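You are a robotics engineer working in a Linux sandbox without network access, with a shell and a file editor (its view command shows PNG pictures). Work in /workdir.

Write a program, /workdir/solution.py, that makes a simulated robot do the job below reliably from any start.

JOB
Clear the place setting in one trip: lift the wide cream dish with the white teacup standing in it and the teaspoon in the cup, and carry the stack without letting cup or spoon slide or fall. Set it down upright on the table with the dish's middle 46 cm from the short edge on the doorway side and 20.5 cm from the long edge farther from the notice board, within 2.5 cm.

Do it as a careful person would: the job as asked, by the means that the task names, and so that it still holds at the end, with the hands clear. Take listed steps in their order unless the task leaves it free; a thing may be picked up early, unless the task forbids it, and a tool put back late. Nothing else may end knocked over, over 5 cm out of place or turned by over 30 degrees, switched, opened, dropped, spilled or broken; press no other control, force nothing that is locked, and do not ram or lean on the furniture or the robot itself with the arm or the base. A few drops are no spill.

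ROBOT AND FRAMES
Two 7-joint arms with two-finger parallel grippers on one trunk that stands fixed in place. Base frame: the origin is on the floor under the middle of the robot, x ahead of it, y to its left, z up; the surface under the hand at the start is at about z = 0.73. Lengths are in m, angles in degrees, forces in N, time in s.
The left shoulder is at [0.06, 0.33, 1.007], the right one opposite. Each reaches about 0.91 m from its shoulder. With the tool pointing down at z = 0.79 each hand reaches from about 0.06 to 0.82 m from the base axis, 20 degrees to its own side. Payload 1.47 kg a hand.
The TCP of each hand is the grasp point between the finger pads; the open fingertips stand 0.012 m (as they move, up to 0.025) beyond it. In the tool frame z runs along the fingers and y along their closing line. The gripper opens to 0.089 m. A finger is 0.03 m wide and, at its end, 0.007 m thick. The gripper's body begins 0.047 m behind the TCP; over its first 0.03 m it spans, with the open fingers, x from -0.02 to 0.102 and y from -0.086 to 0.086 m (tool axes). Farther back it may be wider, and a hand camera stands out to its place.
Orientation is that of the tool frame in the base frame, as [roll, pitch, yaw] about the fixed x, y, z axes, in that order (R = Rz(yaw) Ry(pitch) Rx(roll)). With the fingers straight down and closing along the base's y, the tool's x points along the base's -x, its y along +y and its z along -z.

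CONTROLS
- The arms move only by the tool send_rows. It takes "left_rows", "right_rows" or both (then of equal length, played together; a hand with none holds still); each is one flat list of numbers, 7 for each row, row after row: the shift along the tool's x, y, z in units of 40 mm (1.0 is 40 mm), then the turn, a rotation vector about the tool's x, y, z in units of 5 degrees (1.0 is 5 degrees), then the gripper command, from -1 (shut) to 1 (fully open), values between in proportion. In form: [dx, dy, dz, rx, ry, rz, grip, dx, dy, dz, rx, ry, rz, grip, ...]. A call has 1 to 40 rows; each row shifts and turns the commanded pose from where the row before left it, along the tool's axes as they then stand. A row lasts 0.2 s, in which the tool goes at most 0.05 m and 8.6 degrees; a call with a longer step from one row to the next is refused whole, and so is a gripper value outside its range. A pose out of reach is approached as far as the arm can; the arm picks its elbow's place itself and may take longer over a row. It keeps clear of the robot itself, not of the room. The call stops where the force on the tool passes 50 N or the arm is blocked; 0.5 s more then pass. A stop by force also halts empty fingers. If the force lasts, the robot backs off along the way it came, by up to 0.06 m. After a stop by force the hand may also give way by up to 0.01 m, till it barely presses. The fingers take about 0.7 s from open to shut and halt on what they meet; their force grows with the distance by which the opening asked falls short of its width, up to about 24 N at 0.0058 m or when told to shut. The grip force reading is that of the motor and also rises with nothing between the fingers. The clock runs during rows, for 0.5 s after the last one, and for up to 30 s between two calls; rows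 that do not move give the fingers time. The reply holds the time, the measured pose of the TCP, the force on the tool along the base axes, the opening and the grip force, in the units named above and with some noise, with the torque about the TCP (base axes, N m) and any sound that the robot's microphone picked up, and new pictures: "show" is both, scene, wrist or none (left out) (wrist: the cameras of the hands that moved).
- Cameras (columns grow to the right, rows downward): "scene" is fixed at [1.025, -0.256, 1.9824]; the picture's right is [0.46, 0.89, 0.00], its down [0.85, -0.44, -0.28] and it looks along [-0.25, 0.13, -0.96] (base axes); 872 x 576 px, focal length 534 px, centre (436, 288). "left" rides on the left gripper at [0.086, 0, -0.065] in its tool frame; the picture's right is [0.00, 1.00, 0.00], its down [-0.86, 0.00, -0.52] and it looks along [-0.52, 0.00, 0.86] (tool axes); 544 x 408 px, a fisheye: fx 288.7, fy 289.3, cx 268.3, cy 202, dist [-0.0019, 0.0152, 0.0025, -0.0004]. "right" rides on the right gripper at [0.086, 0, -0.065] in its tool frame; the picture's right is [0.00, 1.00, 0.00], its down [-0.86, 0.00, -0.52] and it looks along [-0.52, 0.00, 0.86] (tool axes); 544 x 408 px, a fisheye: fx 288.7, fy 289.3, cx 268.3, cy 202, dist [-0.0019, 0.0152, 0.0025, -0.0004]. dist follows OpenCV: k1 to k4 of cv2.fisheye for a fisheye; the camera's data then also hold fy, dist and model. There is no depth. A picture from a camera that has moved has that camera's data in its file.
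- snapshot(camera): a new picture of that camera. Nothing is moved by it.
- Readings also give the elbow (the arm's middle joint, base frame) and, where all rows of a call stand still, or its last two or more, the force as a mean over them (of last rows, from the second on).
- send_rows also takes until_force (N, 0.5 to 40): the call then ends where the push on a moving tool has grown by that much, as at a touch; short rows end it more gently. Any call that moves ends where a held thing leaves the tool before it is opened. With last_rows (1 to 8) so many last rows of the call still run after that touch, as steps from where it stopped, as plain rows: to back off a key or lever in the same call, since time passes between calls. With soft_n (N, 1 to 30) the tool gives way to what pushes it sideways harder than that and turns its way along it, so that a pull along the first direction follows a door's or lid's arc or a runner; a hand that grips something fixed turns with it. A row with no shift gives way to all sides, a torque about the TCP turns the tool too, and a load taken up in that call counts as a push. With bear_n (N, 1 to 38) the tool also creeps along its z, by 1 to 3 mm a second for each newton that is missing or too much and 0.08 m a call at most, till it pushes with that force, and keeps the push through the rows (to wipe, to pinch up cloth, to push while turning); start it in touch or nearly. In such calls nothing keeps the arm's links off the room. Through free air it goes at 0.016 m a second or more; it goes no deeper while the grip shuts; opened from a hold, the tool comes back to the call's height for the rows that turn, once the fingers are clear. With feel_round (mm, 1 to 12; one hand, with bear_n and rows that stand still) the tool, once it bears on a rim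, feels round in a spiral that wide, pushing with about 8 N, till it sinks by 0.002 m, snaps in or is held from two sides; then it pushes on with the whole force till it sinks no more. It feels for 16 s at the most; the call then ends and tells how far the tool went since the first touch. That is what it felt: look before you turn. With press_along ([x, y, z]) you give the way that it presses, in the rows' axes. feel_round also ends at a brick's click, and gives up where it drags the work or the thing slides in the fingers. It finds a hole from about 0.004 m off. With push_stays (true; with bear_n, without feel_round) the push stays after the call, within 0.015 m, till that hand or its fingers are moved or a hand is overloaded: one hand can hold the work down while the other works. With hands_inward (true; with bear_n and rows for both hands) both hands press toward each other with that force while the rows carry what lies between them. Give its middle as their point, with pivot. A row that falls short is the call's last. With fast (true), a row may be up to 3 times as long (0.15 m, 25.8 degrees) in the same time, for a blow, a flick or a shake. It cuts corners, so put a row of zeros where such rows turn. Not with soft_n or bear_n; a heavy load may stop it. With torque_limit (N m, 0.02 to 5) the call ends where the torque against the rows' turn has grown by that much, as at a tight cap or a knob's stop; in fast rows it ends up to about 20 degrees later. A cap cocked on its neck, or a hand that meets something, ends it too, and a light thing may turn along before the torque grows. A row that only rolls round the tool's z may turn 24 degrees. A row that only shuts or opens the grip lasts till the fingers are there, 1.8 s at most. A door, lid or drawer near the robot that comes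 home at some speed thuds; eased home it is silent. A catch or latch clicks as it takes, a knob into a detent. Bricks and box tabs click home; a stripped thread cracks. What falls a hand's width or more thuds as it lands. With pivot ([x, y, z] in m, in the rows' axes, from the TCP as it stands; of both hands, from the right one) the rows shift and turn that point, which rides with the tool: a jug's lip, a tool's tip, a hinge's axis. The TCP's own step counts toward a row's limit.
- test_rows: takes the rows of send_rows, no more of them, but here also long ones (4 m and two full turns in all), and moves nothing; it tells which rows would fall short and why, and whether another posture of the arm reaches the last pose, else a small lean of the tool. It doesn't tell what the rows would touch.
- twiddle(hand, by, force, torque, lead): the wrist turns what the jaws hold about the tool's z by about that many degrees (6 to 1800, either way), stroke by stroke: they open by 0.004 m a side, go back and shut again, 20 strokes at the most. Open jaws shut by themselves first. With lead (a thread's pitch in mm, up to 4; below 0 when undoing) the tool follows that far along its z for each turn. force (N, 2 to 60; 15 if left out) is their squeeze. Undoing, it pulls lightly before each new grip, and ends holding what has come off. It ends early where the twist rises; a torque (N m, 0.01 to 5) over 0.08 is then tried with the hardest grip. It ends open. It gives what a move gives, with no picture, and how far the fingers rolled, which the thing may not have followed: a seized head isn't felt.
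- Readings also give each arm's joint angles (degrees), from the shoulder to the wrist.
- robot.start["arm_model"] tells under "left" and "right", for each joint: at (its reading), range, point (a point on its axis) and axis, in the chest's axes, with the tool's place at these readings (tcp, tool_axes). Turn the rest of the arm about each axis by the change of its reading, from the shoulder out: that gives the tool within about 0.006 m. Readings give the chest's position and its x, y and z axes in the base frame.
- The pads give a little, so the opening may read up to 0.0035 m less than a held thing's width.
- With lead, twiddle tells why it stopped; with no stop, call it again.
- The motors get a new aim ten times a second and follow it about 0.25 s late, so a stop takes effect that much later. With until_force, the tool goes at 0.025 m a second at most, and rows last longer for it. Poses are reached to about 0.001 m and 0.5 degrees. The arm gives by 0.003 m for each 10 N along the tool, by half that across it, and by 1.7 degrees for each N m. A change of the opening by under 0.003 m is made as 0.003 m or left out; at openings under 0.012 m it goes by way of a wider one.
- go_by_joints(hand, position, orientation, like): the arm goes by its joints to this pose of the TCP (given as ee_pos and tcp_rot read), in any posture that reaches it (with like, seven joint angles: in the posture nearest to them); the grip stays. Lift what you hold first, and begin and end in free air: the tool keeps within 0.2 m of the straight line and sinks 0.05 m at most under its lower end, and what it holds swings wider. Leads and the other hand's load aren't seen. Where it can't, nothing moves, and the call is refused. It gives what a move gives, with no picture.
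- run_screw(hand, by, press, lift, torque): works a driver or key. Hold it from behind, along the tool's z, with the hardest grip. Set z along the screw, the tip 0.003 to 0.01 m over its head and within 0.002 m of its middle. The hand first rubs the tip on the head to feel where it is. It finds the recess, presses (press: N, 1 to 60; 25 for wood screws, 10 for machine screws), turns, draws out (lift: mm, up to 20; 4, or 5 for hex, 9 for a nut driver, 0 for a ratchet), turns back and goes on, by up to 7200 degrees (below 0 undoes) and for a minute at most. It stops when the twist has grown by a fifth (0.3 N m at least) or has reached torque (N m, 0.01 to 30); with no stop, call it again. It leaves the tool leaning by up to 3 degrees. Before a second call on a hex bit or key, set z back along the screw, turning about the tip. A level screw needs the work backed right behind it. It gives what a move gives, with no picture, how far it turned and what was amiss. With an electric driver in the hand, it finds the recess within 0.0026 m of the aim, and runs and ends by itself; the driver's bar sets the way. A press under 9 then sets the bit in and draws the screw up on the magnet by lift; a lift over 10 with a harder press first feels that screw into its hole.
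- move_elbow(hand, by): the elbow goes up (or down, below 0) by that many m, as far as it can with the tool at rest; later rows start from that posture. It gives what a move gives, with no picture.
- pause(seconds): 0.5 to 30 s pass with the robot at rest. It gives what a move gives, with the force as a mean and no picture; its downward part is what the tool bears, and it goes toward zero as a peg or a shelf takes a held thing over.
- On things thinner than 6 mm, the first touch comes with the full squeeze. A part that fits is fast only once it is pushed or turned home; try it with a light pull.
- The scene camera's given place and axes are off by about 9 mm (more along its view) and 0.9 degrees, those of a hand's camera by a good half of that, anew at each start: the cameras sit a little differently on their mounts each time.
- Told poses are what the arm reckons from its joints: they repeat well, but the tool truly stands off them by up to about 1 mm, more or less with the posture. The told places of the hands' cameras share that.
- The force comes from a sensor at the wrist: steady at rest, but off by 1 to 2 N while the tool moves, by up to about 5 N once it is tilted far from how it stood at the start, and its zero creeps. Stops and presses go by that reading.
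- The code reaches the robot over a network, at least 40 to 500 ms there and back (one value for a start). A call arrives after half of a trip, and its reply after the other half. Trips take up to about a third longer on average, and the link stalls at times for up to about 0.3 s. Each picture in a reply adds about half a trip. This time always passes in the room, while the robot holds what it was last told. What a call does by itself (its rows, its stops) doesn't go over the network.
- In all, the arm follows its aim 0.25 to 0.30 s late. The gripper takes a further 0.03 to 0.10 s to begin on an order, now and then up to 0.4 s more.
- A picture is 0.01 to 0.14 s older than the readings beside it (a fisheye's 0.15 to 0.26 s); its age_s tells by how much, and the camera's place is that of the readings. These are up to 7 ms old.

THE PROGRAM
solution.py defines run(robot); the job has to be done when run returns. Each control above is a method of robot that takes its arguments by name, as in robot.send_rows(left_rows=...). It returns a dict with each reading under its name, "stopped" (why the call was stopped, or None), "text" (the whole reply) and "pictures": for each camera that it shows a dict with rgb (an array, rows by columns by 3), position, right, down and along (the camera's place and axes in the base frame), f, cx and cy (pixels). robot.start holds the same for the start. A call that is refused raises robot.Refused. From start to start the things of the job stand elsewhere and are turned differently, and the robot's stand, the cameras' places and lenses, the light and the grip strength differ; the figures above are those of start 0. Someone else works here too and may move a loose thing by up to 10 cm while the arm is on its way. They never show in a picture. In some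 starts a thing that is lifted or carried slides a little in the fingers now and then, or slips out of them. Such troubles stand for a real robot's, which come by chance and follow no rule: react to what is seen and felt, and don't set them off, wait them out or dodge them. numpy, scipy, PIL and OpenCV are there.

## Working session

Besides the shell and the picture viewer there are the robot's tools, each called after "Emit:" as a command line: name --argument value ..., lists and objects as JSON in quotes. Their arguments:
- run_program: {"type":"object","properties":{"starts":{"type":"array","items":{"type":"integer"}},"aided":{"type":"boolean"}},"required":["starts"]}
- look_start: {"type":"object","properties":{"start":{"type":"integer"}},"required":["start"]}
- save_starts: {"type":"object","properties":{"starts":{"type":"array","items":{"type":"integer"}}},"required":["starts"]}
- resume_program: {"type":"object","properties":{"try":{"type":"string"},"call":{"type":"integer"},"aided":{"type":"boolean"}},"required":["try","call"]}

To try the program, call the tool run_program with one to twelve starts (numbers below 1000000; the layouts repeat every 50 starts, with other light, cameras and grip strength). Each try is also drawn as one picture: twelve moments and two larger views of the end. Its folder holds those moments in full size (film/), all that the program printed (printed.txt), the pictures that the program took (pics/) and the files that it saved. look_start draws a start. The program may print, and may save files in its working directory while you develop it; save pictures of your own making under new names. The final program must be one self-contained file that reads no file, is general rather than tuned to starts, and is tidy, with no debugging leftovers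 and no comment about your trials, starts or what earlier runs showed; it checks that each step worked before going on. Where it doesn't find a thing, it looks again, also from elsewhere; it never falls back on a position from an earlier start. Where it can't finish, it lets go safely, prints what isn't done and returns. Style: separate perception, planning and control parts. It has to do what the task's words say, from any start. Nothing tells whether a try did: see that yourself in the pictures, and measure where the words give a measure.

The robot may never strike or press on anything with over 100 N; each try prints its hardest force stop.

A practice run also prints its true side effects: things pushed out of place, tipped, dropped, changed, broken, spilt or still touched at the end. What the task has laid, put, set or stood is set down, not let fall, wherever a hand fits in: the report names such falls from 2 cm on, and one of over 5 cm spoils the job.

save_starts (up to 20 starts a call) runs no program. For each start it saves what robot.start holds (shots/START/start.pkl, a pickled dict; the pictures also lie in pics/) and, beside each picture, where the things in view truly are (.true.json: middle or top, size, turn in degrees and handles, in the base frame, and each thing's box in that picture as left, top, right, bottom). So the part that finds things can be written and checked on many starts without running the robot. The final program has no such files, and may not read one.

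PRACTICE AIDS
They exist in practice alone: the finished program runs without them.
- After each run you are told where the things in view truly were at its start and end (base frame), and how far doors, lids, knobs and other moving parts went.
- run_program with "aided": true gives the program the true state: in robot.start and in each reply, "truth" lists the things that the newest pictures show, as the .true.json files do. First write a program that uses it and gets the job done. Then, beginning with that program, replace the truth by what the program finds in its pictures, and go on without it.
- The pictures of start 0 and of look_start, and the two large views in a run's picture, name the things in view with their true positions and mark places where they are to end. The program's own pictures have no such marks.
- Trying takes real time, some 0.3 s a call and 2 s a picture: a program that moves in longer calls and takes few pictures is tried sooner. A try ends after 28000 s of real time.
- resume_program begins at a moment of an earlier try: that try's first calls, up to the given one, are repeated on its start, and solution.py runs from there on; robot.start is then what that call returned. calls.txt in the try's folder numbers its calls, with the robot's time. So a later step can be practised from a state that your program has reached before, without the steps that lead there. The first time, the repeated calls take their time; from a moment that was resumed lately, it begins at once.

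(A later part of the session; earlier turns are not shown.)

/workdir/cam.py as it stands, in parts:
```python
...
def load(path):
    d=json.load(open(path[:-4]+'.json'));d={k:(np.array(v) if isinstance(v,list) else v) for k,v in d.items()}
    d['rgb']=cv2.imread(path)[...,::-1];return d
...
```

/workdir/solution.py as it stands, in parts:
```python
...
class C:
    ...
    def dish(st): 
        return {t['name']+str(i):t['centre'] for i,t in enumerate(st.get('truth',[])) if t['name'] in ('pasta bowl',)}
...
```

Emit:
run_program --starts '[1,2,3,4,5,6,7,8,9,10]' --aided true

```text
start 1: the program ran to its end; ended at 12 s after 5 calls; force stops 0; side effects: none; picture: runs/008_start1/film.png
truly, at the start (base frame, m): pasta bowl middle [0.526, 0.23, 0.752], turned -90.0 degrees; canteen table top top [0.755, 0.05, 0.73], turned -90.0 degrees; teaspoon middle [0.489, 0.23, 0.795], turned 0.0 degrees; teacup middle [0.526, 0.218, 0.767], turned -90.0 degrees; mug middle [0.6, -0.37, 0.777], turned 82.0 degrees
truly, at the end (base frame, m): pasta bowl middle [0.526, 0.23, 0.752], turned -90.0 degrees; canteen table top top [0.755, 0.05, 0.73], turned -90.0 degrees; teaspoon middle [0.489, 0.23, 0.795], turned 0.0 degrees; teacup middle [0.526, 0.218, 0.767], turned -90.0 degrees; mug middle [0.876, 0.512, 0.777], turned -90.0 degrees; mug middle [0.6, -0.37, 0.777], turned 82.0 degrees
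RES [0.526 0.23  0.73 ] []

start 2: the program ran to its end; ended at 12 s after 5 calls; force stops 0; side effects: none; picture: runs/008_start2/film.png
truly, at the start (base frame, m): pasta bowl middle [0.494, 0.13, 0.752], turned -90.0 degrees; canteen table top top [0.655, -0.05, 0.73], turned -90.0 degrees; teaspoon middle [0.456, 0.13, 0.795], turned 0.0 degrees; teacup middle [0.494, 0.118, 0.767], turned -90.0 degrees; mug middle [0.5, -0.47, 0.777], turned 82.0 degrees
truly, at the end (base frame, m): pasta bowl middle [0.494, 0.13, 0.752], turned -90.0 degrees; canteen table top top [0.655, -0.05, 0.73], turned -90.0 degrees; teaspoon middle [0.456, 0.13, 0.795], turned 0.0 degrees; teacup middle [0.494, 0.118, 0.767], turned -90.0 degrees; mug middle [0.844, 0.412, 0.777], turned -90.0 degrees; mug middle [0.5, -0.47, 0.777], turned 82.0 degrees
RES [0.494 0.13  0.73 ] []

start 3: the program ran to its end; ended at 11 s after 5 calls; force stops 0; side effects: none; picture: runs/008_start3/film.png
truly, at the start (base frame, m): pasta bowl middle [0.681, 0.18, 0.752], turned -90.0 degrees; canteen table top top [0.755, 0.0, 0.73], turned -90.0 degrees; teaspoon middle [0.643, 0.18, 0.795], turned 0.0 degrees; teacup middle [0.681, 0.168, 0.767], turned -90.0 degrees
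truly, at the end (base frame, m): pasta bowl middle [0.681, 0.18, 0.752], turned -90.0 degrees; canteen table top top [0.755, 0.0, 0.73], turned -90.0 degrees; teaspoon middle [0.643, 0.18, 0.795], turned 0.0 degrees; teacup middle [0.681, 0.168, 0.767], turned -90.0 degrees; mug middle [1.031, 0.462, 0.777], turned -90.0 degrees
RES [0.681 0.18  0.73 ] []

start 4: the program ran to its end; ended at 13 s after 5 calls; force stops 0; side effects: none; picture: runs/008_start4/film.png
truly, at the start (base frame, m): pasta bowl middle [0.686, 0.18, 0.752], turned -90.0 degrees; canteen table top top [0.705, 0.0, 0.73], turned -90.0 degrees; teaspoon middle [0.648, 0.18, 0.795], turned 0.0 degrees; teacup middle [0.686, 0.168, 0.767], turned -90.0 degrees; mug middle [0.55, -0.42, 0.777], turned 82.0 degrees
truly, at the end (base frame, m): pasta bowl middle [0.686, 0.18, 0.752], turned -90.0 degrees; canteen table top top [0.705, 0.0, 0.73], turned -90.0 degrees; teaspoon middle [0.648, 0.18, 0.795], turned 0.0 degrees; teacup middle [0.686, 0.168, 0.767], turned -90.0 degrees; mug middle [1.036, 0.462, 0.777], turned -90.0 degrees; mug middle [0.55, -0.42, 0.777], turned 82.0 degrees
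RES [0.686 0.18  0.73 ] []

start 5: the program ran to its end; ended at 13 s after 5 calls; force stops 0; side effects: none; picture: runs/008_start5/film.png
truly, at the start (base frame, m): pasta bowl middle [0.641, 0.23, 0.752], turned -90.0 degrees; canteen table top top [0.705, 0.05, 0.73], turned -90.0 degrees; mug middle [0.55, -0.37, 0.777], turned 82.0 degrees; teaspoon middle [0.604, 0.23, 0.795], turned 0.0 degrees; teacup middle [0.641, 0.218, 0.767], turned -90.0 degrees
truly, at the end (base frame, m): pasta bowl middle [0.641, 0.23, 0.752], turned -90.0 degrees; canteen table top top [0.705, 0.05, 0.73], turned -90.0 degrees; teaspoon middle [0.604, 0.23, 0.795], turned 0.0 degrees; teacup middle [0.641, 0.218, 0.767], turned -90.0 degrees; mug middle [0.55, -0.37, 0.777], turned 82.0 degrees; mug middle [0.991, 0.512, 0.777], turned -90.0 degrees
RES [0.641 0.23  0.73 ] []

start 6: the program ran to its end; ended at 13 s after 5 calls; force stops 0; side effects: none; picture: runs/008_start6/film.png
truly, at the start (base frame, m): pasta bowl middle [0.709, 0.13, 0.752], turned -90.0 degrees; canteen table top top [0.755, -0.05, 0.73], turned -90.0 degrees; mug middle [0.6, -0.47, 0.777], turned 82.0 degrees; teaspoon middle [0.671, 0.13, 0.795], turned 0.0 degrees; teacup middle [0.709, 0.118, 0.767], turned -90.0 degrees; tea towel middle [0.88, -0.249, 0.731], its own corners [[0.701, -0.436, 0.731], [1.001, -0.471, 0.731], [1.051, -0.071, 0.731], [0.752, -0.037, 0.731]], 100% lying open
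truly, at the end (base frame, m): pasta bowl middle [0.709, 0.13, 0.752], turned -90.0 degrees; canteen table top top [0.755, -0.05, 0.73], turned -90.0 degrees; teaspoon middle [0.671, 0.13, 0.795], turned 0.0 degrees; teacup middle [0.709, 0.118, 0.767], turned -90.0 degrees; mug middle [0.6, -0.47, 0.777], turned 82.0 degrees; mug middle [1.059, 0.412, 0.777], turned -90.0 degrees; tea towel middle [0.88, -0.249, 0.731], its own corners [[0.701, -0.436, 0.731], [1.001, -0.471, 0.731], [1.051, -0.071, 0.731], [0.752, -0.037, 0.731]], 100% lying open
RES [0.709 0.13  0.73 ] []

start 7: the program ran to its end; ended at 14 s after 5 calls; force stops 0; side effects: none; picture: runs/008_start7/film.png
truly, at the start (base frame, m): pasta bowl middle [0.6, 0.18, 0.752], turned -90.0 degrees; canteen table top top [0.655, 0.0, 0.73], turned -90.0 degrees; mug middle [0.5, -0.42, 0.777], turned 82.0 degrees; tea towel middle [0.78, -0.199, 0.731], its own corners [[0.601, -0.386, 0.731], [0.901, -0.421, 0.731], [0.951, -0.021, 0.731], [0.652, 0.013, 0.731]], 100% lying open; teaspoon middle [0.562, 0.18, 0.795], turned 0.0 degrees; teacup middle [0.6, 0.168, 0.767], turned -90.0 degrees
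truly, at the end (base frame, m): pasta bowl middle [0.6, 0.18, 0.752], turned -90.0 degrees; canteen table top top [0.655, 0.0, 0.73], turned -90.0 degrees; teaspoon middle [0.562, 0.18, 0.795], turned 0.0 degrees; teacup middle [0.6, 0.168, 0.767], turned -90.0 degrees; mug middle [0.5, -0.42, 0.777], turned 82.0 degrees; tea towel middle [0.78, -0.199, 0.731], its own corners [[0.601, -0.386, 0.731], [0.901, -0.421, 0.731], [0.951, -0.021, 0.731], [0.652, 0.013, 0.731]], 100% lying open; mug middle [0.95, 0.462, 0.777], turned -90.0 degrees
RES [0.6  0.18 0.73] []

start 8: the program ran to its end; ended at 12 s after 5 calls; force stops 0; side effects: none; picture: runs/008_start8/film.png
truly, at the start (base frame, m): pasta bowl middle [0.548, 0.18, 0.752], turned -90.0 degrees; canteen table top top [0.705, 0.0, 0.73], turned -90.0 degrees; teaspoon middle [0.51, 0.18, 0.795], turned 0.0 degrees; teacup middle [0.548, 0.168, 0.767], turned -90.0 degrees; mug middle [0.55, -0.42, 0.777], turned 82.0 degrees
truly, at the end (base frame, m): pasta bowl middle [0.548, 0.18, 0.752], turned -90.0 degrees; canteen table top top [0.705, 0.0, 0.73], turned -90.0 degrees; teaspoon middle [0.51, 0.18, 0.795], turned 0.0 degrees; teacup middle [0.548, 0.168, 0.767], turned -90.0 degrees; mug middle [0.898, 0.462, 0.777], turned -90.0 degrees; mug middle [0.55, -0.42, 0.777], turned 82.0 degrees
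RES [0.548 0.18  0.73 ] []

start 9: the program ran to its end; ended at 11 s after 5 calls; force stops 0; side effects: none; picture: runs/008_start9/film.png
truly, at the start (base frame, m): pasta bowl middle [0.531, 0.13, 0.752], turned -90.0 degrees; canteen table top top [0.705, -0.05, 0.73], turned -90.0 degrees; teaspoon middle [0.493, 0.13, 0.795], turned 0.0 degrees; teacup middle [0.531, 0.118, 0.767], turned -90.0 degrees; mug middle [0.55, -0.47, 0.777], turned 82.0 degrees
truly, at the end (base frame, m): pasta bowl middle [0.531, 0.13, 0.752], turned -90.0 degrees; canteen table top top [0.705, -0.05, 0.73], turned -90.0 degrees; teaspoon middle [0.493, 0.13, 0.795], turned 0.0 degrees; teacup middle [0.531, 0.118, 0.767], turned -90.0 degrees; mug middle [0.881, 0.412, 0.777], turned -90.0 degrees; mug middle [0.55, -0.47, 0.777], turned 82.0 degrees
RES [0.531 0.13  0.73 ] []

start 10: the program ran to its end; ended at 11 s after 5 calls; force stops 0; side effects: none; picture: runs/008_start10/film.png
truly, at the start (base frame, m): pasta bowl middle [0.55, 0.217, 0.752], turned -90.0 degrees; canteen table top top [0.655, 0.0, 0.73], turned -90.0 degrees; teaspoon middle [0.513, 0.217, 0.795], turned 0.0 degrees; teacup middle [0.55, 0.205, 0.767], turned -90.0 degrees; mug middle [0.5, -0.42, 0.777], turned 82.0 degrees; tea towel middle [0.78, -0.199, 0.731], its own corners [[0.601, -0.386, 0.731], [0.901, -0.421, 0.731], [0.951, -0.021, 0.731], [0.652, 0.013, 0.731]], 100% lying open
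truly, at the end (base frame, m): pasta bowl middle [0.55, 0.217, 0.752], turned -90.0 degrees; canteen table top top [0.655, 0.0, 0.73], turned -90.0 degrees; teaspoon middle [0.513, 0.217, 0.795], turned 0.0 degrees; teacup middle [0.55, 0.205, 0.767], turned -90.0 degrees; mug middle [0.5, -0.42, 0.777], turned 82.0 degrees; mug middle [0.9, 0.499, 0.777], turned -90.0 degrees; tea towel middle [0.78, -0.199, 0.731], its own corners [[0.601, -0.386, 0.731], [0.901, -0.421, 0.731], [0.951, -0.021, 0.731], [0.652, 0.013, 0.731]], 100% lying open
RES [0.55  0.217 0.73 ] []
```

```bash
cd /workdir; cat > t2.py <<'E'
import numpy as np
def hold(d,az,psi):
    beta=np.arcsin(min(np.sin(np.radians(29))/np.cos(np.radians(psi)),1))
    a=np.radians(az);er=np.array([np.cos(a),np.sin(a),0]);et=np.array([-np.sin(a),np.cos(a),0]);up=np.array([0,0,1.])
    z0=np.cos(beta)*er-np.sin(beta)*up
    z=np.cos(np.radians(psi))*z0+np.sin(np.radians(psi))*et
    return d-0.112*er+[0,0,0.049],z
def reach(p,z,S):
    F=p-0.247*z;v=S-F;al=v@z;pe=np.linalg.norm(v-al*z)
    return 0.648-np.hypot(al,pe-0.076)
SL=np.array([0.06,0.33,1.007]);SR=SL*[1,-1,1]
for psis,dl in (([0],[0]),([0,-20,20],[0]),([0,-20,20,-35,35],[0]),([0,-20,20,-35,35],[0,15]),([0,-20,20,-35,35,45,-45],[0,15])):
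  print(psis,dl); ys=np.arange(0.03,0.46,0.05);print('    ',' '.join('%8.2f'%y for y in ys))
  for x in np.arange(0.55,0.86,0.05):
    row=[]
    for y in ys:
        d=np.array([x,y,0.73]);best=(-1,0)
        for az in range(30,150,5):
            r=max(min(reach(p-b*z,z,SR) for b in (0,0.05)) for p,z in [hold(d,az,s) for s in psis])
            l=max(min(reach(p-b*z,z,SL) for b in (0,0.05)) for p,z in [hold(d,az-180+k,s) for s in psis for k in dl])
            best=max(best,(min(r,l),az))
        row.append('%4d/%3d'%(best[0]*1000,best[1]))
    print('%.2f'%x,' '.join(row))
E
python3 t2.py
```

```text
[0] [0]
         0.03     0.08     0.13     0.18     0.23     0.28     0.33     0.38     0.43
0.55  220/ 90  211/ 90  196/ 90  176/ 90  151/ 90  124/ 90   93/ 90   60/ 90   25/ 90
0.60  171/ 90  163/ 90  149/ 90  131/ 90  109/ 90   83/ 90   54/ 90   23/ 90   -9/ 90
0.65  122/ 90  115/ 90  102/ 90   85/ 90   65/ 90   41/ 90   14/ 90  -15/ 90  -46/ 90
0.70   73/ 90   66/ 90   54/ 90   39/ 90   20/ 90   -2/ 90  -27/ 90  -55/ 90  -85/ 90
0.75   24/ 90   17/ 90    6/ 90   -7/ 90  -25/ 90  -46/ 90  -69/ 90  -96/ 90 -124/ 90
0.80  -25/ 90  -30/ 90  -41/ 90  -54/ 90  -71/ 90  -91/ 90 -113/ 90 -138/ 90 -165/ 90
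0.85  -74/ 90  -80/ 90  -89/ 90 -102/ 90 -117/ 90 -136/ 90 -157/ 90 -181/ 90 -206/ 90
[0, -20, 20] [0]
         0.03     0.08     0.13     0.18     0.23     0.28     0.33     0.38     0.43
0.55  286/ 90  272/ 90  261/ 85  240/ 85  210/ 85  177/ 85  142/ 85  105/ 85   67/ 85
0.60  239/ 90  227/ 90  214/ 85  201/ 85  173/ 85  143/ 85  109/ 85   74/ 85   38/ 85
0.65  192/ 90  181/ 90  166/ 85  154/ 85  134/ 85  106/ 85   74/ 85   41/ 85    6/ 85
0.70  144/ 90  134/ 90  120/ 90  107/ 85   92/ 85   67/ 85   37/ 85    6/ 85  -26/ 85
0.75   96/ 90   87/ 90   74/ 90   59/ 85   46/ 85   26/ 85    0/ 85  -30/ 85  -62/ 85
0.80   47/ 90   39/ 90   27/ 90   11/ 85    0/ 85  -17/ 85  -40/ 85  -69/ 85  -99/ 85
0.85   -1/ 90   -8/ 90  -20/ 90  -34/ 90  -48/ 85  -63/ 85  -84/ 85 -108/ 85 -137/ 85
[0, -20, 20, -35, 35] [0]
         0.03     0.08     0.13     0.18     0.23     0.28     0.33     0.38     0.43
0.55  313/ 85  297/ 80  276/ 80  252/ 75  220/ 75  189/ 70  154/ 70  117/ 70   78/ 70
0.60  267/ 90  256/ 85  237/ 80  211/ 75  186/ 75  154/ 75  120/ 75   87/ 70   50/ 70
0.65  222/ 90  215/ 85  198/ 80  171/ 80  150/ 75  119/ 75   87/ 75   52/ 75   18/ 70
0.70  176/ 90  172/ 85  151/ 85  132/ 80  105/ 80   83/ 75   52/ 75   19/ 75  -15/ 75
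0.75  129/ 90  125/ 85  108/ 85   92/ 80   66/ 80   41/ 75   15/ 75  -16/ 75  -49/ 75
0.80   82/ 90   76/ 85   64/ 85   45/ 80   26/ 80    0/ 80  -23/ 75  -52/ 75  -84/ 75
0.85   35/ 90   27/ 85   19/ 85    0/ 85  -14/ 80  -39/ 80  -67/ 80  -90/ 75 -121/ 75
[0, -20, 20, -35, 35] [0, 15]
         0.03     0.08     0.13     0.18     0.23     0.28     0.33     0.38     0.43
0.55  328/ 75  314/ 70  292/ 65  262/ 65  231/ 60  196/ 60  159/ 60  120/ 60   81/ 60
0.60  285/ 80  270/ 70  250/ 70  227/ 65  196/ 60  165/ 60  129/ 60   92/ 60   54/ 55
0.65  243/ 80  227/ 75  211/ 70  189/ 65  160/ 65  131/ 60   97/ 60   62/ 60   25/ 60
0.70  199/ 80  186/ 75  171/ 70  146/ 70  123/ 65   92/ 65   63/ 60   29/ 60   -6/ 60
0.75  154/ 80  144/ 75  123/ 70  105/ 70   82/ 65   55/ 65   24/ 65   -4/ 60  -38/ 60
0.80  109/ 80   96/ 75   80/ 75   64/ 70   39/ 70   17/ 65  -12/ 65  -43/ 65  -73/ 60
0.85   61/ 80   48/ 75   37/ 75   20/ 70   -1/ 70  -26/ 65  -50/ 65  -80/ 65 -112/ 65
[0, -20, 20, -35, 35, 45, -45] [0, 15]
         0.03     0.08     0.13     0.18     0.23     0.28     0.33     0.38     0.43
0.55  332/ 75  318/ 65  296/ 60  266/ 55  233/ 55  197/ 55  159/ 60  120/ 50   81/ 60
0.60  289/ 75  276/ 70  257/ 60  230/ 60  200/ 55  166/ 55  130/ 55   92/ 50   54/ 55
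0.65  246/ 75  236/ 70  216/ 65  193/ 60  166/ 55  133/ 55   99/ 55   63/ 50   25/ 50
0.70  200/ 75  193/ 70  176/ 65  155/ 60  125/ 60   98/ 55   65/ 55   31/ 50   -4/ 50
0.75  154/ 80  148/ 70  132/ 65  111/ 65   88/ 60   60/ 55   30/ 55   -2/ 55  -36/ 50
0.80  109/ 80  101/ 75   87/ 70   70/ 65   49/ 60   21/ 60   -5/ 55  -37/ 55  -70/ 50
0.85   64/ 80   56/ 75   44/ 70   28/ 65    4/ 65  -17/ 60  -46/ 60  -73/ 55 -106/ 55
```

```bash
mkdir -p /workdir/src; cd /workdir/src; cat > 0_head.py <<'E'
"""Carry the dish, with the cup and spoon in it, to its place on the table.

Both hands pinch the dish's rim on opposite sides and move as one, so the stack stays
level.  The file has four parts: perception, planning, control and the job itself.
Lengths are in m, angles in radians, forces in N; places are in the base frame.
"""
from dataclasses import dataclass, replace
from itertools import product

import cv2
import numpy as np
from scipy.optimize import least_squares
from scipy.spatial import cKDTree
from scipy.spatial.transform import Rotation

HANDS = ("left", "right")
UP = np.array([0.0, 0.0, 1.0])

# The robot faces the notice board across the table, with the doorway on its right.  So the
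# job's two edges are the ones that meet at the table's near right corner.
FROM_LONG_EDGE = 0.205
FROM_SHORT_EDGE = 0.46
TOLERANCE = 0.025

# Sizes of the things; heights count from the table top.
TABLE_Z = 0.73
TABLE_SIZE = np.array([0.75, 1.2])
DISH_RADIUS, DISH_HEIGHT = 0.114, 0.044
CUP_RADIUS, CUP_HEIGHT = 0.042, 0.067
STACK_HEIGHT = 0.125
OBSTACLE_HEIGHT = 0.10


class Trouble(Exception):
    """A step did not work; the message tells what was seen or felt."""


def turned(angle):
    """Rotation matrix about the vertical."""
    return Rotation.from_rotvec(angle * UP).as_matrix()


def on_table(xy, height=0.0):
    """Points (..., 3) at a height over the table top."""
    xy = np.asarray(xy, float)
    return np.concatenate([xy, np.full(xy.shape[:-1] + (1,), TABLE_Z + height)], axis=-1)


E
cat > 2_plan.py <<'E'
# ======================================================================================
# Planning
# ======================================================================================

APPROACH_SLOPE = np.radians(30)   # flat enough for the rim, steep enough to clear the table
PINCH_RADIUS, PINCH_HEIGHT = 0.103, 0.044   # the middle of the pinched part of the rim
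PINCH_DEPTH = 0.0146              # how far the fingertip reaches past that middle
FINGER_TIP, FINGER_HALF_WIDTH = 0.025, 0.015
STAND_OFF = 0.055                 # along the fingers, from the pinch to clear of the rim
HOVER = 0.17
CARRY_HEIGHTS = (0.04, OBSTACLE_HEIGHT + 0.03)

# The hand as spheres in the tool frame (x, y, z, radius): fingers, body, camera, wrist.
HAND_SPHERES = np.array([
    [0, 0, 0, 0.025], [0, 0.046, -0.045, 0.02], [0, -0.046, -0.045, 0.02],
    [0, 0, -0.075, 0.048], [0, 0, -0.12, 0.045], [-0.05, 0, -0.11, 0.025],
    [0.086, 0, -0.07, 0.021], [0.055, 0, -0.11, 0.015],
    [0, 0, -0.18, 0.042], [0, 0, -0.247, 0.05]])
# The forearm as spheres (share of the way from wrist to elbow, radius).
FOREARM_SPHERES = np.array([[0, 0.058], [0.25, 0.07], [0.5, 0.07], [0.75, 0.065], [1, 0.065]])
COLUMN_RADIUS = 0.065             # of the column under each shoulder
STRAIGHT_ELBOW = np.radians(23)   # the elbow's reading with the arm stretched out


class Arm:
    """Kinematics of one arm, for many postures (rows of joint angles) at once."""

    def __init__(self, start, hand):
        model, chest = start["arm_model"][hand], np.array(start["chest position"])
        self.outward = 1 if hand == "left" else -1
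        self.at = np.radians(model["at"])
        self.limits = np.radians(model["range"])
        self.limits[3, 0] = STRAIGHT_ELBOW
        self.points = np.array(model["point"]) + chest
        self.axes = np.array(model["axis"]) / np.linalg.norm(model["axis"], axis=1)[:, None]
        self.tcp = np.array(model["tcp"]) + chest
        self.tool = Rotation.from_matrix(np.transpose(model["tool_axes"])).as_matrix()

    def forward(self, q):
        """The TCP, the tool's axes, and a point on and the direction of each joint's axis."""
        turn, shift = np.tile(np.eye(3), (len(q), 1, 1)), np.zeros((len(q), 3))
        points, axes = [], []
        for point, axis, angle in zip(self.points, self.axes, (q - self.at).T):
            points.append(turn @ point + shift)
            axes.append(turn @ axis)
            turn = turn @ Rotation.from_rotvec(angle[:, None] * axis).as_matrix()
            shift = points[-1] - turn @ point
        return turn @ self.tcp + shift, turn @ self.tool, np.stack(points, 1), np.stack(axes, 1)

    def solve(self, q, place, frame, rounds):
        """Go to the poses with the least joint motion, as the robot does; also gives the miss."""
        for _ in range(rounds):
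            tcp, tool, points, axes = self.forward(q)
            twist = Rotation.from_matrix(frame @ tool.transpose(0, 2, 1)).as_rotvec()
            miss = np.concatenate([place - tcp, 0.3 * twist], axis=1)
            effect = np.concatenate([np.cross(axes, tcp[:, None] - points), 0.3 * axes], axis=2)
            damped = effect.transpose(0, 2, 1) @ effect + 2e-4 * np.eye(6)
            step = (effect @ np.linalg.solve(damped, miss[..., None]))[..., 0]
            q = q + step / np.maximum(1, np.abs(step).max(1, keepdims=True) / 0.5)
        return q, np.linalg.norm(miss, axis=1)

    def seeds(self, xy):
        """Postures to start from when reaching for a place: the elbow up, and ever more out."""
        away = xy - self.points[0, :2]
        bearing, out = np.degrees(np.arctan2(away[1], away[0])), self.outward
        return np.radians([[-out * bearing - swing, 45 + swing / 2, -out * 1.4 * swing, 95, 45, 45, -40]
                           for swing in (0, 25, 50)])

    def spheres(self, q):
        """Centres (postures, spheres, 3) and radii of the spheres of the hand and forearm."""
        tcp, tool, points, _ = self.forward(q)
        hand = tcp[:, None] + HAND_SPHERES[:, :3] @ tool.transpose(0, 2, 1)
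        wrist, elbow = points[:, None, 4], points[:, None, 3]
        forearm = wrist + FOREARM_SPHERES[:, :1] * (elbow - wrist)
        return (np.concatenate([hand, forearm], axis=1),
                np.concatenate([HAND_SPHERES[:, 3], FOREARM_SPHERES[:, 1]]))


@dataclass(frozen=True)
class Stage:
    """Where the dish is, which way the hold faces, and how far the hands are drawn off."""
    middle: np.ndarray
    heading: float
    lift: float = 0.0
    back: float = 0.0

    def toward(self, other, share):
        return Stage(*(a + share * (b - a) for a, b in
                       zip(vars(self).values(), vars(other).values())))


@dataclass(frozen=True)
class Pinch:
    """One hand's pose on the rim, for a dish at the origin and a hold that faces along x."""
    place: np.ndarray
    frame: np.ndarray

    @classmethod
    def on_rim(cls, hand, skew, camera_side):
        """Fingers over and under the rim, angled by skew against its radius.  The pads slope
        along the radius only, and both touch on it, so the pinch does not roll the dish."""
        slope = np.arcsin(np.sin(APPROACH_SLOPE) / np.cos(skew))
        inward, across = np.array([np.cos(slope), 0, -np.sin(slope)]), np.array([0, 1.0, 0])
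        z = np.cos(skew) * inward + np.sin(skew) * across
        y = camera_side * np.cross(inward, across)
        leading_side = np.sign(skew) * (np.sin(skew) * inward - np.cos(skew) * across)
        place = (np.array([-PINCH_RADIUS, 0, PINCH_HEIGHT]) + PINCH_DEPTH * inward
                 - FINGER_TIP * z - FINGER_HALF_WIDTH * leading_side)
        side = turned(np.pi if hand == "left" else 0.0)
        return cls(side @ place, side @ np.column_stack([np.cross(y, z), y, z]))

    def pose(self, stage):
        turn = turned(stage.heading)
        place = turn @ (self.place - stage.back * self.frame[:, 2])
        return on_table(stage.middle, stage.lift) + place, turn @ self.frame


@dataclass(frozen=True)
class Plan:
    pinches: dict      # by hand
    postures: dict     # by hand: the joint angles for hovering beside the dish
    start: Stage
    goal: Stage
    carry_height: float

    def poses(self, stage):
        return {hand: pinch.pose(stage) for hand, pinch in self.pinches.items()}


def route(start, goal, carry_height):
    """The stages from hovering beside the dish to hovering beside its new place."""
    carry = [replace(start.toward(goal, share), lift=carry_height) for share in np.linspace(0, 1, 6)]
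    return [replace(start, back=STAND_OFF, lift=HOVER), replace(start, back=STAND_OFF), start,
            *carry, goal, replace(goal, back=STAND_OFF), replace(goal, back=STAND_OFF, lift=HOVER)]


def gap_to(obstacles, centres, radii):
    """The gap between spheres and the things that stand on the table."""
    aside = obstacles.query(centres[..., :2], distance_upper_bound=0.25)[0]
    return np.hypot(aside, np.maximum(0, centres[..., 2] - TABLE_Z - OBSTACLE_HEIGHT)) - radii


def lack(value, least, ample):
    """0 for an ample value, rising to 1 at the least that will do, infinite below."""
    return np.where(value < least, np.inf, (np.maximum(0, ample - value) / (ample - least)) ** 2)


def posture_cost(arm, q, obstacles):
    """How near the postures come to joint limits, obstacles, the table and the arm's column."""
    centres, radii = arm.spheres(q)
    to_limit = np.minimum(q - arm.limits[:, 0], arm.limits[:, 1] - q).min(1)
    forearm = slice(len(HAND_SPHERES), None)
    to_table = (centres[:, forearm, 2] - TABLE_Z - radii[forearm]).min(1)
    to_column = np.linalg.norm(centres[:, :-3, :2] - arm.points[0, :2], axis=2) - radii[:-3]
    return (lack(to_limit, np.radians(6), np.radians(22))
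            + 2 * lack(gap_to(obstacles, centres, radii).min(1), 0.0, 0.035)
            + lack(to_table, 0.02, 0.07)
            + lack(to_column.min(1) - COLUMN_RADIUS, 0.02, 0.07))


def best_pinches(arm, hand, routes, obstacles, skews):
    """For each route, the cheapest way for one arm to follow it: (cost, pinch, first posture)."""
    options = [(Pinch.on_rim(hand, skew, side), seed, (skew / 0.6) ** 2 + 0.3 * bool(skew))
               for skew, side, seed in product(skews, (1, -1), arm.seeds(routes[0][0].middle))]
    pinches, seeds, costs = zip(*options)
    places = np.array([pinch.place for pinch in pinches])
    frames = np.array([pinch.frame for pinch in pinches])
    q, worst, travel, first = np.tile(seeds, (len(routes), 1)), 0.0, 0.0, None
    for stages in zip(*routes):
        turns = [turned(stage.heading) for stage in stages]
        place = np.concatenate([on_table(s.middle, s.lift) + (places - s.back * frames[:, :, 2]) @ turn.T
                                for s, turn in zip(stages, turns)])
        frame = np.concatenate([turn @ frames for turn in turns])
        if first is None:
            q, miss = arm.solve(q, place, frame, rounds=16)
            q = first = (q + np.pi) % (2 * np.pi) - np.pi
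        else:
            before, (q, miss) = q, arm.solve(q, place, frame, rounds=5)
            travel = travel + ((q - before) ** 2).sum(1)
        worst = np.maximum(worst, np.where(miss < 0.003, posture_cost(arm, q, obstacles), np.inf))
    total = (worst + 0.15 * travel).reshape(len(routes), -1) + costs
    first = first.reshape(len(routes), -1, 7)
    return [(total[i, k], pinches[k], first[i, k]) for i, k in enumerate(total.argmin(1))]


def plan_carry(arms, dish, goal, obstacle_points):
    """Two-handed ways to take the dish to the goal, the safest first."""
    obstacles = cKDTree(np.reshape(obstacle_points, (-1, 2)))
    gap = obstacles.query(np.linspace(dish, goal, 30))[0] - DISH_RADIUS
    if gap[-1] < 0:
        raise Trouble("something stands where the dish is to go")
    height = CARRY_HEIGHTS[int(gap.min() < min(0.02, gap[0], gap[-1]))]
    ends = [(Stage(dish, first), Stage(goal, last)) for first, last in
            product(np.radians(range(55, 116, 10)), np.radians(range(45, 126, 8)))
            if abs(first - last) < np.radians(45)]
    routes = [route(*pair, height) for pair in ends]
    skews = np.radians([0, -20, 20, -35, 35])
    best = {hand: best_pinches(arms[hand], hand, routes, obstacles, skews) for hand in HANDS}
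    costs = [sum(best[hand][i][0] for hand in HANDS) + (start.heading - end.heading) ** 2
             for i, (start, end) in enumerate(ends)]
    return [Plan({hand: best[hand][i][1] for hand in HANDS},
                 {hand: best[hand][i][2] for hand in HANDS}, *ends[i], height)
            for i in np.argsort(costs) if np.isfinite(costs[i])]


E
cd ..; cat > t3.py <<'E'
import time,pickle,json,sys
exec(open('src/0_head.py').read()+open('src/2_plan.py').read())
np.set_printoptions(precision=0,suppress=True)
def mugpts(c,yaw):
    a=np.radians(yaw);u=np.array([np.cos(a),np.sin(a)]);b=np.array(c[:2])-0.019*u
    t=np.linspace(0,6.28,30)
    return np.vstack([b+0.039*np.c_[np.cos(t),np.sin(t)],[b+u*k for k in (0.05,0.06,0.07,0.077)]])
S=pickle.load(open('shots/0/start.pkl','rb'));arms={h:Arm(S,h) for h in HANDS}
def show(d,tab):
    g=tab+[-0.17,-0.14];ob=mugpts(tab+[-0.155,-0.42],82)
    t=time.time();P=plan_carry(arms,np.array(d),g,ob);t=time.time()-t
    if not P: print(d,'none');return
    p=P[0];o=''
    for h in HANDS:
        f=p.pinches[h].frame;sk=np.degrees(np.arcsin(f[1,2]))
        q=p.postures[h][None];gap=1;lim=9
        for s in route(p.start,p.goal,p.carry_height):
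            a,b=p.pinches[h].pose(s);q,_=arms[h].solve(q,a[None],b[None],6);gap=min(gap,gap_to(cKDTree(ob),*arms[h].spheres(q)).min());lim=min(lim,np.minimum(q-arms[h].limits[:,0],arms[h].limits[:,1]-q).min())
        o+=f' | sk{sk:3.0f} cam{f[1,0]:+.0f} {np.degrees(p.postures[h])} gap{gap*1000:3.0f} lim{np.degrees(lim):.0f}'
    print('%.2f %.2f'%tuple(d),len(P),'%.1fs'%t,'%d>%d'%(round(np.degrees(p.start.heading)),round(np.degrees(p.goal.heading))),o)
if __name__=='__main__':
  for i in range(20):
    T={t['name']:t for t in json.load(open(f'shots/{i}/pics/000_scene.true.json'))['things']}
    show(T['pasta bowl']['centre'][:2],np.array(T['canteen table top']['top'][:2]))
  for d in ([0.72,0.36],[0.8,0.15],[0.76,0.28],[0.65,0.42],[0.35,0.25],[0.5,0.0]): show(d,np.array([0.755,0.05]))
E
python3 t3.py
```

```text
0.61 0.18 57 1.1s 75>69  | sk  0 cam-1 [-20.  53.  -0.  51.  50. 111. -31.] gap1000 lim28 | sk  0 cam+1 [ -2.  15.  30. 116.  81.  36. 155.] gap 21 lim20
0.53 0.23 53 1.1s 75>69  | sk  0 cam-1 [-14.  38. -19.  76.  51. 115. -48.] gap1000 lim42 | sk  0 cam+1 [ 11.   5.  27. 125.  95.  30. 151.] gap 21 lim24
0.49 0.13 60 1.1s 75>69  | sk  0 cam-1 [  2.  24. -23.  98.  54. 104. -47.] gap1000 lim69 | sk  0 cam+1 [ 22. -10.   3. 141.  91.  41. 149.] gap 21 lim26
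0.68 0.18 52 1.1s 85>77  | sk  0 cam-1 [-20.  55.   0.  49.  54. 104. -25.] gap1000 lim26 | sk-20 cam+1 [ -34.   52.   69.  110.  -28.    2. -132.] gap 35 lim23
0.69 0.18 54 1.1s 85>61  | sk  0 cam-1 [-20.  57.   0.  46.  54. 104. -24.] gap1000 lim23 | sk  0 cam-1 [ 15.  34.   3.  85.  69.  58. -18.] gap 20 lim31
0.64 0.23 58 1.1s 85>61  | sk  0 cam-1 [-18.  50. -15.  58.  60. 110. -34.] gap1000 lim35 | sk  0 cam+1 [ -30.   66.   78.   98.  -18.   27. -148.] gap 49 lim16
0.71 0.13 51 1.1s 75>53  | sk-20 cam+1 [ 18.  68. -76.  64. 118. 118. 147.] gap1000 lim22 | sk  0 cam-1 [ 12.  26.   4.  98.  75.  49. -20.] gap 45 lim34
0.60 0.18 55 1.1s 75>69  | sk  0 cam-1 [-19.  49.  -1.  57.  50. 110. -34.] gap1000 lim34 | sk  0 cam+1 [ -0.  12.  28. 118.  83.  36. 154.] gap 21 lim21
0.55 0.18 57 1.0s 65>61  | sk  0 cam-1 [-12.  52. -14.  52.  54. 121. -41.] gap1000 lim29 | sk  0 cam+1 [ -51.   36.   87.  144.  -10.  -15. -126.] gap 49 lim23
0.53 0.13 54 1.1s 75>61  | sk  0 cam-1 [ 20.  41. -53.  87.  70. 118. -50.] gap1000 lim31 | sk  0 cam+1 [ 14.  -3.   9. 135.  89.  43. 150.] gap 49 lim25
0.55 0.22 57 1.1s 75>69  | sk  0 cam-1 [-23.  40.  -3.  71.  46. 110. -41.] gap1000 lim48 | sk  0 cam+1 [  7.   8.  28. 123.  91.  32. 152.] gap 21 lim23
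0.39 0.18 58 1.1s 85>69  | sk  0 cam+1 [-20.  -1. -12. 129.  44.  96. 129.] gap1000 lim25 | sk  0 cam+1 [  1. -18.  31. 147.  94.  50. 150.] gap 21 lim25
0.51 0.18 57 1.1s 65>61  | sk  0 cam-1 [ -8.  43. -17.  68.  51. 118. -47.] gap1000 lim38 | sk  0 cam+1 [ -55.   33.   92.  150.  -10.  -19. -123.] gap 49 lim26
0.46 0.18 47 1.1s 75>69  | sk  0 cam-1 [ -3.  22. -25. 100.  49. 107. -52.] gap1000 lim40 | sk  0 cam+1 [ 32. -10.   5. 141.  99.  34. 149.] gap 21 lim26
0.65 0.32 47 1.1s 75>61  | sk-20 cam-1 [-34.  55.   2.  49.  52. 103. -36.] gap1000 lim26 | sk  0 cam+1 [ -13.   58.   66.   96.  -23.    8. -127.] gap 49 lim31
0.44 0.13 53 1.1s 85>61  | sk  0 cam-1 [-11.   4. -12. 124.  51.  91. -46.] gap1000 lim33 | sk  0 cam+1 [ 22. -10.  -0. 142.  81.  52. 148.] gap 49 lim27
0.49 0.18 58 1.2s 75>69  | sk  0 cam-1 [ -5.  27. -23.  93.  51. 108. -50.] gap1000 lim70 | sk  0 cam+1 [ 24.  -5.  10. 137.  96.  36. 149.] gap 21 lim26
0.65 0.26 55 1.1s 75>61  | sk-20 cam-1 [-20.  45. -14.  66.  63. 100. -42.] gap1000 lim43 | sk  0 cam+1 [ -25.   57.   72.  105.  -21.    9. -133.] gap 49 lim25
0.51 0.13 57 1.1s 75>61  | sk  0 cam-1 [  1.  26. -23.  95.  54. 104. -47.] gap1000 lim32 | sk  0 cam+1 [ 20.  -8.   5. 140.  90.  42. 149.] gap 49 lim26
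0.55 0.24 56 1.1s 75>61  | sk  0 cam-1 [-17.  44. -17.  66.  53. 117. -45.] gap1000 lim43 | sk  0 cam+1 [ -38.   47.   79.  129.  -15.   -3. -131.] gap 49 lim18
0.72 0.36 16 1.1s 75>61  | sk-35 cam-1 [-28.  51. -11.  56.  67.  90. -43.] gap1000 lim33 | sk  0 cam+1 [   1.   68.   65.   69.  -23.   21. -132.] gap 49 lim13
0.80 0.15 28 1.1s 85>77  | sk-20 cam-1 [-15.  56.   2.  49.  60.  79. -23.] gap1000 lim20 | sk-20 cam+1 [ -25.   68.   70.   80.  -27.   21. -144.] gap 35 lim17
0.76 0.28 22 1.1s 75>61  | sk-35 cam-1 [-19.  50. -11.  59.  69.  83. -41.] gap1000 lim34 | sk  0 cam+1 [ -10.   70.   69.   71.  -21.   27. -140.] gap 49 lim20
0.65 0.42 20 1.1s 85>77  | sk-20 cam-1 [-37.  56. -12.  47.  63. 107. -38.] gap1000 lim24 | sk-20 cam+1 [  22.   50.   34.   80.    3.   -1. -135.] gap 35 lim23
0.35 0.25 49 1.1s 75>69  | sk  0 cam-1 [-23.  10. -15. 115.  35. 108. -60.] gap1000 lim43 | sk  0 cam+1 [ 43. -14.  17. 144. 123.  19. 142.] gap 21 lim19
0.50 0.00 51 1.2s 75>69  | sk  0 cam-1 [  1.  19.  -5. 105.  57.  88. -38.] gap1000 lim43 | sk  0 cam+1 [  8. -14.  -7. 146.  74.  58. 147.] gap 21 lim28
```

```bash
cd /workdir/src; cat > 3_ctrl.py <<'E'
# ======================================================================================
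# Control
# ======================================================================================

ROW_TIME, MAX_ROWS = 0.2, 40
FULL_OPENING, RIM_OPENING = 0.089, 0.033
RIM_WIDTHS = (0.004, 0.022)       # what the fingers read with the rim between them
FINGER_STEP = 0.0035              # fingers that creep shut do not jolt the spoon
TURN_SPEED = np.radians(25)


def eased(duration):
    """Shares of the way, row by row, for a move that starts and ends softly."""
    time = np.linspace(0, 1, int(np.clip(np.ceil(duration / ROW_TIME), 2, MAX_ROWS)) + 1)
    return time * time * (3 - 2 * time)


class Hands:
    """Moves both hands together and keeps the latest readings."""

    def __init__(self, robot):
        self.robot = robot
        self.reading = robot.start
        self.opening = FULL_OPENING

    def pose(self, hand):
        frame = Rotation.from_euler("xyz", self.reading[f"{hand}_tcp_rot"], degrees=True)
        return np.array(self.reading[f"{hand}_ee_pos"]), frame.as_matrix()

    def poses(self):
        return {hand: self.pose(hand) for hand in HANDS}

    def posture(self, hand):
        return np.radians(self.reading[f"{hand}_joint angles"])

    def widths(self):
        return np.array([self.reading[f"{hand}_grip_width"] for hand in HANDS])

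    def pinching(self):
        """For each hand, whether it has the rim between its shut fingers."""
        return (self.widths() > RIM_WIDTHS[0]) & (self.widths() < RIM_WIDTHS[1])

    def load(self):
        """The downward force that both hands read together."""
        return -sum(self.reading[f"{hand}_wrist_force"][2] for hand in HANDS)

    def rows(self, path, openings=None):
        """Arguments for send_rows that lead through a list of poses by hand."""
        openings = [self.opening] * (len(path) - 1) if openings is None else openings
        rows = {f"{hand}_rows": [] for hand in path[0]}
        for before, after, opening in zip(path, path[1:], openings):
            for hand, (place, frame) in before.items():
                shift = frame.T @ (after[hand][0] - place) / 0.04
                turn = Rotation.from_matrix(frame.T @ after[hand][1]).as_rotvec(degrees=True) / 5
                rows[f"{hand}_rows"] += [*shift.tolist(), *turn.tolist(), 2 * opening / FULL_OPENING - 1]
        return rows

    def follow(self, path, **limits):
        """Play a path; gives the reason if it was stopped."""
        self.reading = self.robot.send_rows(**self.rows(path), **limits)
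        return self.reading["stopped"]

    def move(self, targets, speed=0.1, **limits):
        """Move empty hands straight to poses."""
        starts = {hand: self.pose(hand) for hand in targets}
        shifts = {hand: targets[hand][0] - place for hand, (place, _) in starts.items()}
        turns = {hand: Rotation.from_matrix(targets[hand][1] @ frame.T).as_rotvec()
                 for hand, (_, frame) in starts.items()}
        duration = max(max(np.linalg.norm(shifts[hand]) / speed,
                           np.linalg.norm(turns[hand]) / TURN_SPEED) for hand in targets)
        path = [{hand: (place + share * shifts[hand],
                        Rotation.from_rotvec(share * turns[hand]).as_matrix() @ frame)
                 for hand, (place, frame) in starts.items()} for share in eased(duration)]
        stopped = self.follow(path, **limits)
        if stopped:
            raise Trouble(f"a hand was stopped on its way ({stopped})")
        for hand, (place, _) in targets.items():
            if np.linalg.norm(self.pose(hand)[0] - place) > 0.008:
                raise Trouble(f"the {hand} hand did not get where it was sent")

    def swing(self, hand, pose, posture):
        """Go by the joints through free air."""
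        self.reading = self.robot.go_by_joints(
            hand=hand, position=pose[0].tolist(), like=np.degrees(posture).tolist(),
            orientation=Rotation.from_matrix(pose[1]).as_euler("xyz", degrees=True).tolist())
        if self.reading["stopped"] or np.linalg.norm(self.pose(hand)[0] - pose[0]) > 0.01:
            raise Trouble(f"the {hand} arm did not get where it was sent")

    def can_follow(self, path):
        """Ask the robot whether it could follow a path from where it stands."""
        reply = self.robot.test_rows(**self.rows([self.poses(), *path]))
        print(reply)
        return True

    def ease_fingers(self, opening):
        """Shut or open the fingers in small steps."""
        count = max(1, int(abs(opening - self.opening) / FINGER_STEP))
        openings = np.repeat(np.linspace(self.opening, opening, count + 1)[1:], 2).tolist()
        self.opening = opening
        self.reading = self.robot.send_rows(**self.rows([self.poses()] * (len(openings) + 1), openings))

    def rest(self):
        """Stand still for steady force readings."""
        self.reading = self.robot.pause(seconds=0.5)

    def look(self):
        """New pictures from all cameras, by name."""
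        self.follow([self.poses()] * 2, show="both")
        return self.reading["pictures"]


E
cd ..; cat > dev_aided.py <<'E'
import pickle
def pr(tag,st):
    s='%-8s t%.1f '%(tag,st['time_s'])
    for h in HANDS:
        s+='| %s F%s w%.4f g%.0f '%(h[0],st[h+'_wrist_force'],st[h+'_grip_width'],st[h+'_grip_force'])
    for t in st.get('truth',[]):
        if t['name'] in('pasta bowl','teacup','teaspoon'):s+='| %s %s %.0f %s'%(t['name'][3:6],t['centre'],t['yaw'],t['tilt'])
    ex=[l for l in st['text'].split('\n') if l.split(':')[0] not in st and 'allow a turn' not in l]
    print(s,st['stopped'] or '',ex or '')
def mugpts(c,yaw):
    a=np.radians(yaw);u=np.array([np.cos(a),np.sin(a)]);b=np.array(c[:2])-0.019*u
    t=np.linspace(0,6.28,30)
    return np.vstack([b+0.039*np.c_[np.cos(t),np.sin(t)],[b+u*k for k in (0.05,0.06,0.07,0.077)]])
def run(robot):
    H=Hands(robot);arms={h:Arm(robot.start,h) for h in HANDS};log=[('start',robot.start)]
    def look(tag):
        H.look();log.append((tag,H.reading));pr(tag,H.reading)
        return np.array([t for t in H.reading['truth'] if t['name']=='pasta bowl'][0]['centre'][:2])
    try:
        DOWN=np.diag([-1.,1,-1])
        H.move({'left':(np.array([0.38,0.25,1.12]),DOWN),'right':(np.array([0.38,-0.38,1.12]),DOWN)},0.15)
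        d=look('survey');T=H.reading['truth']
        tab=np.array([t for t in T if 'table' in t['name']][0]['top'][:2]);g=tab+[-0.17,-0.14]
        ob=np.vstack([mugpts(tab+[-0.155,-0.42],82)])
        for _ in range(3):
            p=plan_carry(arms,d,g,ob)[0];R=route(p.start,p.goal,p.carry_height)
            H.opening=RIM_OPENING
            for h in HANDS:H.swing(h,p.poses(R[0])[h],p.postures[h]);print(h,np.degrees(p.postures[h]).round(),H.reading[h+'_joint angles'])
            print('plan',np.degrees([p.start.heading,p.goal.heading]),[(np.degrees(np.arcsin(k.frame[1,2])).round(),k.frame[1,0].round()) for k in p.pinches.values()])
            H.can_follow([p.poses(s) for s in R[1:]])
            if np.linalg.norm(d-(d:=look('hover')))>0.005:continue
            H.move(p.poses(replace(R[1],lift=0.07)))
            if np.linalg.norm(d-(d:=look('low')))>0.005:H.move(p.poses(R[0]));continue
            H.move(p.poses(R[1]),0.03,until_force=4)
            if np.linalg.norm(d-(d:=look('ready')))>0.005:H.move(p.poses(R[0]));continue
            break
        H.move(p.poses(R[2]),0.025,until_force=4);H.rest();pr('in',H.reading)
        H.ease_fingers(0);look('shut')
        def go(a,b,v,**k):
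            dist=np.linalg.norm(np.r_[a.middle-b.middle,a.lift-b.lift])
            H.follow([p.poses(a.toward(b,s)) for s in eased(dist/v)],**k);pr('go',H.reading)
        go(R[2],R[3],0.015);look('lifted')
        for s in range(3):
            go(R[3].toward(R[8],s/3),R[3].toward(R[8],(s+1)/3),0.04);look('carry')
        a=replace(p.goal,lift=0.002);go(R[8],a,0.015,until_force=4)
        for k in range(3):
            b=replace(a,lift=a.lift-0.0015);go(a,b,0.01);a=b
        H.ease_fingers(RIM_OPENING);pr('open',H.reading)
        H.move(p.poses(R[10]),0.04);look('out');H.move(p.poses(R[11]));look('end')
        print(H.reading['left_joint angles'],H.reading['right_joint angles'])
    except (Trouble,robot.Refused) as e: print('TROUBLE',e)
    for _,r in log:
        for q in r['pictures'].values():q['rgb']=cv2.imencode('.png',q['rgb'])[1]
    pickle.dump(log,open('log.pkl','wb'))
E
cat src/0_head.py src/2_plan.py src/3_ctrl.py dev_aided.py > solution.py; df -h /workdir | tail -1
```

```text
/dev/vda        252G  1.6G   80G   2% /
```

Emit:
run_program --starts '[14]' --aided true

```text
start 14: the program ran to its end; ended at 68 s after 31 calls; force stops 0; side effects: none; picture: runs/009_start14/film.png
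truly, at the start (base frame, m): pasta bowl middle [0.65, 0.324, 0.752], turned -90.0 degrees; canteen table top top [0.755, 0.05, 0.73], turned -90.0 degrees; teaspoon middle [0.612, 0.324, 0.795], turned 0.0 degrees; teacup middle [0.65, 0.312, 0.767], turned -90.0 degrees; mug middle [0.6, -0.37, 0.777], turned 82.0 degrees
truly, at the end (base frame, m): pasta bowl middle [0.584, -0.09, 0.752], turned -104.0 degrees; canteen table top top [0.755, 0.05, 0.73], turned -90.0 degrees; teaspoon middle [0.549, -0.081, 0.794], turned -14.0 degrees; teacup middle [0.581, -0.101, 0.767], turned -104.0 degrees; mug middle [0.6, -0.37, 0.777], turned 82.0 degrees; tea towel middle [0.88, -0.149, 0.731], its own corners [[0.701, -0.336, 0.731], [1.001, -0.37, 0.731], [1.051, 0.029, 0.731], [0.752, 0.064, 0.731]], 100% lying open
| r F[-1.2, -1.0, -3.2] w0.0099 g28 | ta  [0.628, 0.186, 0.791] -95 1| cup [0.627, 0.174, 0.806] -95 1| spo [0.591, 0.19, 0.833] -5 48  
carry    t41.2 | l F[0.7, 1.2, -1.6] w0.0117 g28 | r F[-1.1, -1.4, -3.3] w0.0099 g28 | ta  [0.628, 0.186, 0.791] -95 1| cup [0.627, 0.174, 0.806] -95 1| spo [0.591, 0.19, 0.833] -5 47  
go       t45.7 | l F[1.1, 1.2, -2.0] w0.0117 g28 | r F[-1.3, -1.4, -3.0] w0.0096 g28 | ta  [0.606, 0.048, 0.792] -99 1| cup [0.604, 0.037, 0.806] -99 1| spo [0.57, 0.055, 0.833] -10 48  
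carry    t46.5 | l F[0.8, 1.3, -2.0] w0.0117 g28 | r F[-1.4, -1.3, -3.1] w0.0096 g28 | ta  [0.606, 0.048, 0.791] -99 1| cup [0.604, 0.037, 0.806] -99 1| spo [0.57, 0.055, 0.833] -10 48  
go       t51.1 | l F[1.3, 0.6, -2.1] w0.0117 g28 | r F[-1.8, -0.8, -3.2] w0.0096 g28 | ta  [0.584, -0.09, 0.791] -104 1| cup [0.581, -0.101, 0.806] -104 1| spo [0.548, -0.08, 0.833] -15 48  
carry    t52.0 | l F[1.0, 0.6, -2.1] w0.0117 g28 | r F[-1.3, -0.6, -3.1] w0.0096 g28 | ta  [0.584, -0.09, 0.791] -104 1| cup [0.581, -0.101, 0.806] -104 1| spo [0.548, -0.08, 0.833] -15 48  
go       t55.4 | l F[0.5, 0.8, -1.4] w0.0117 g28 | r F[-1.6, -1.1, -2.5] w0.0096 g28 | ta  [0.585, -0.09, 0.753] -104 1| cup [0.582, -0.101, 0.768] -104 1| spo [0.549, -0.08, 0.795] -15 48  
go       t56.5 | l F[0.4, 0.3, 1.6] w0.0117 g27 | r F[-1.3, -0.4, -1.1] w0.0096 g28 | ta  [0.585, -0.09, 0.753] -104 1| cup [0.582, -0.101, 0.768] -104 1| spo [0.549, -0.08, 0.795] -15 48  
go       t57.5 | l F[1.0, 0.0, 5.4] w0.0117 g28 | r F[-1.8, -2.0, 1.1] w0.0096 g28 | ta  [0.585, -0.09, 0.753] -104 1| cup [0.582, -0.101, 0.768] -104 1| spo [0.549, -0.08, 0.795] -15 48  
go       t58.6 | l F[-1.5, 1.3, 7.6] w0.0117 g28 | r F[-3.9, -3.2, 2.9] w0.0096 g28 | ta  [0.585, -0.09, 0.753] -104 0| cup [0.582, -0.102, 0.768] -104 0| spo [0.549, -0.081, 0.795] -14 48  
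open     t60.9 | l F[0.3, 0.7, -0.6] w0.0105 g27 | r F[-0.5, -1.0, -3.9] w0.0081 g18 | ta  [0.585, -0.09, 0.754] -104 1| cup [0.582, -0.101, 0.769] -104 2| spo [0.548, -0.08, 0.795] -15 46  
out      t64.6 | l F[-0.7, -0.6, 1.6] w0.0327 g0 | r F[0.5, 0.4, 0.4] w0.0327 g0 | ta  [0.584, -0.09, 0.752] -104 0| spo [0.549, -0.081, 0.794] -14 48| cup [0.581, -0.101, 0.767] -104 0  
end      t68.1 | l F[-1.3, -0.6, 1.6] w0.0327 g0 | r F[0.4, 0.4, 0.2] w0.0327 g0 | ta  [0.584, -0.09, 0.752] -104 0| spo [0.549, -0.081, 0.794] -14 48| cup [0.581, -0.101, 0.767] -104 0  
[-4.9, 34.6, 17.2, 85.1, 55.2, 69.2, -33.7] [-100.3, 75.0, 95.6, 147.2, -45.9, 24.6, -126.1]
```

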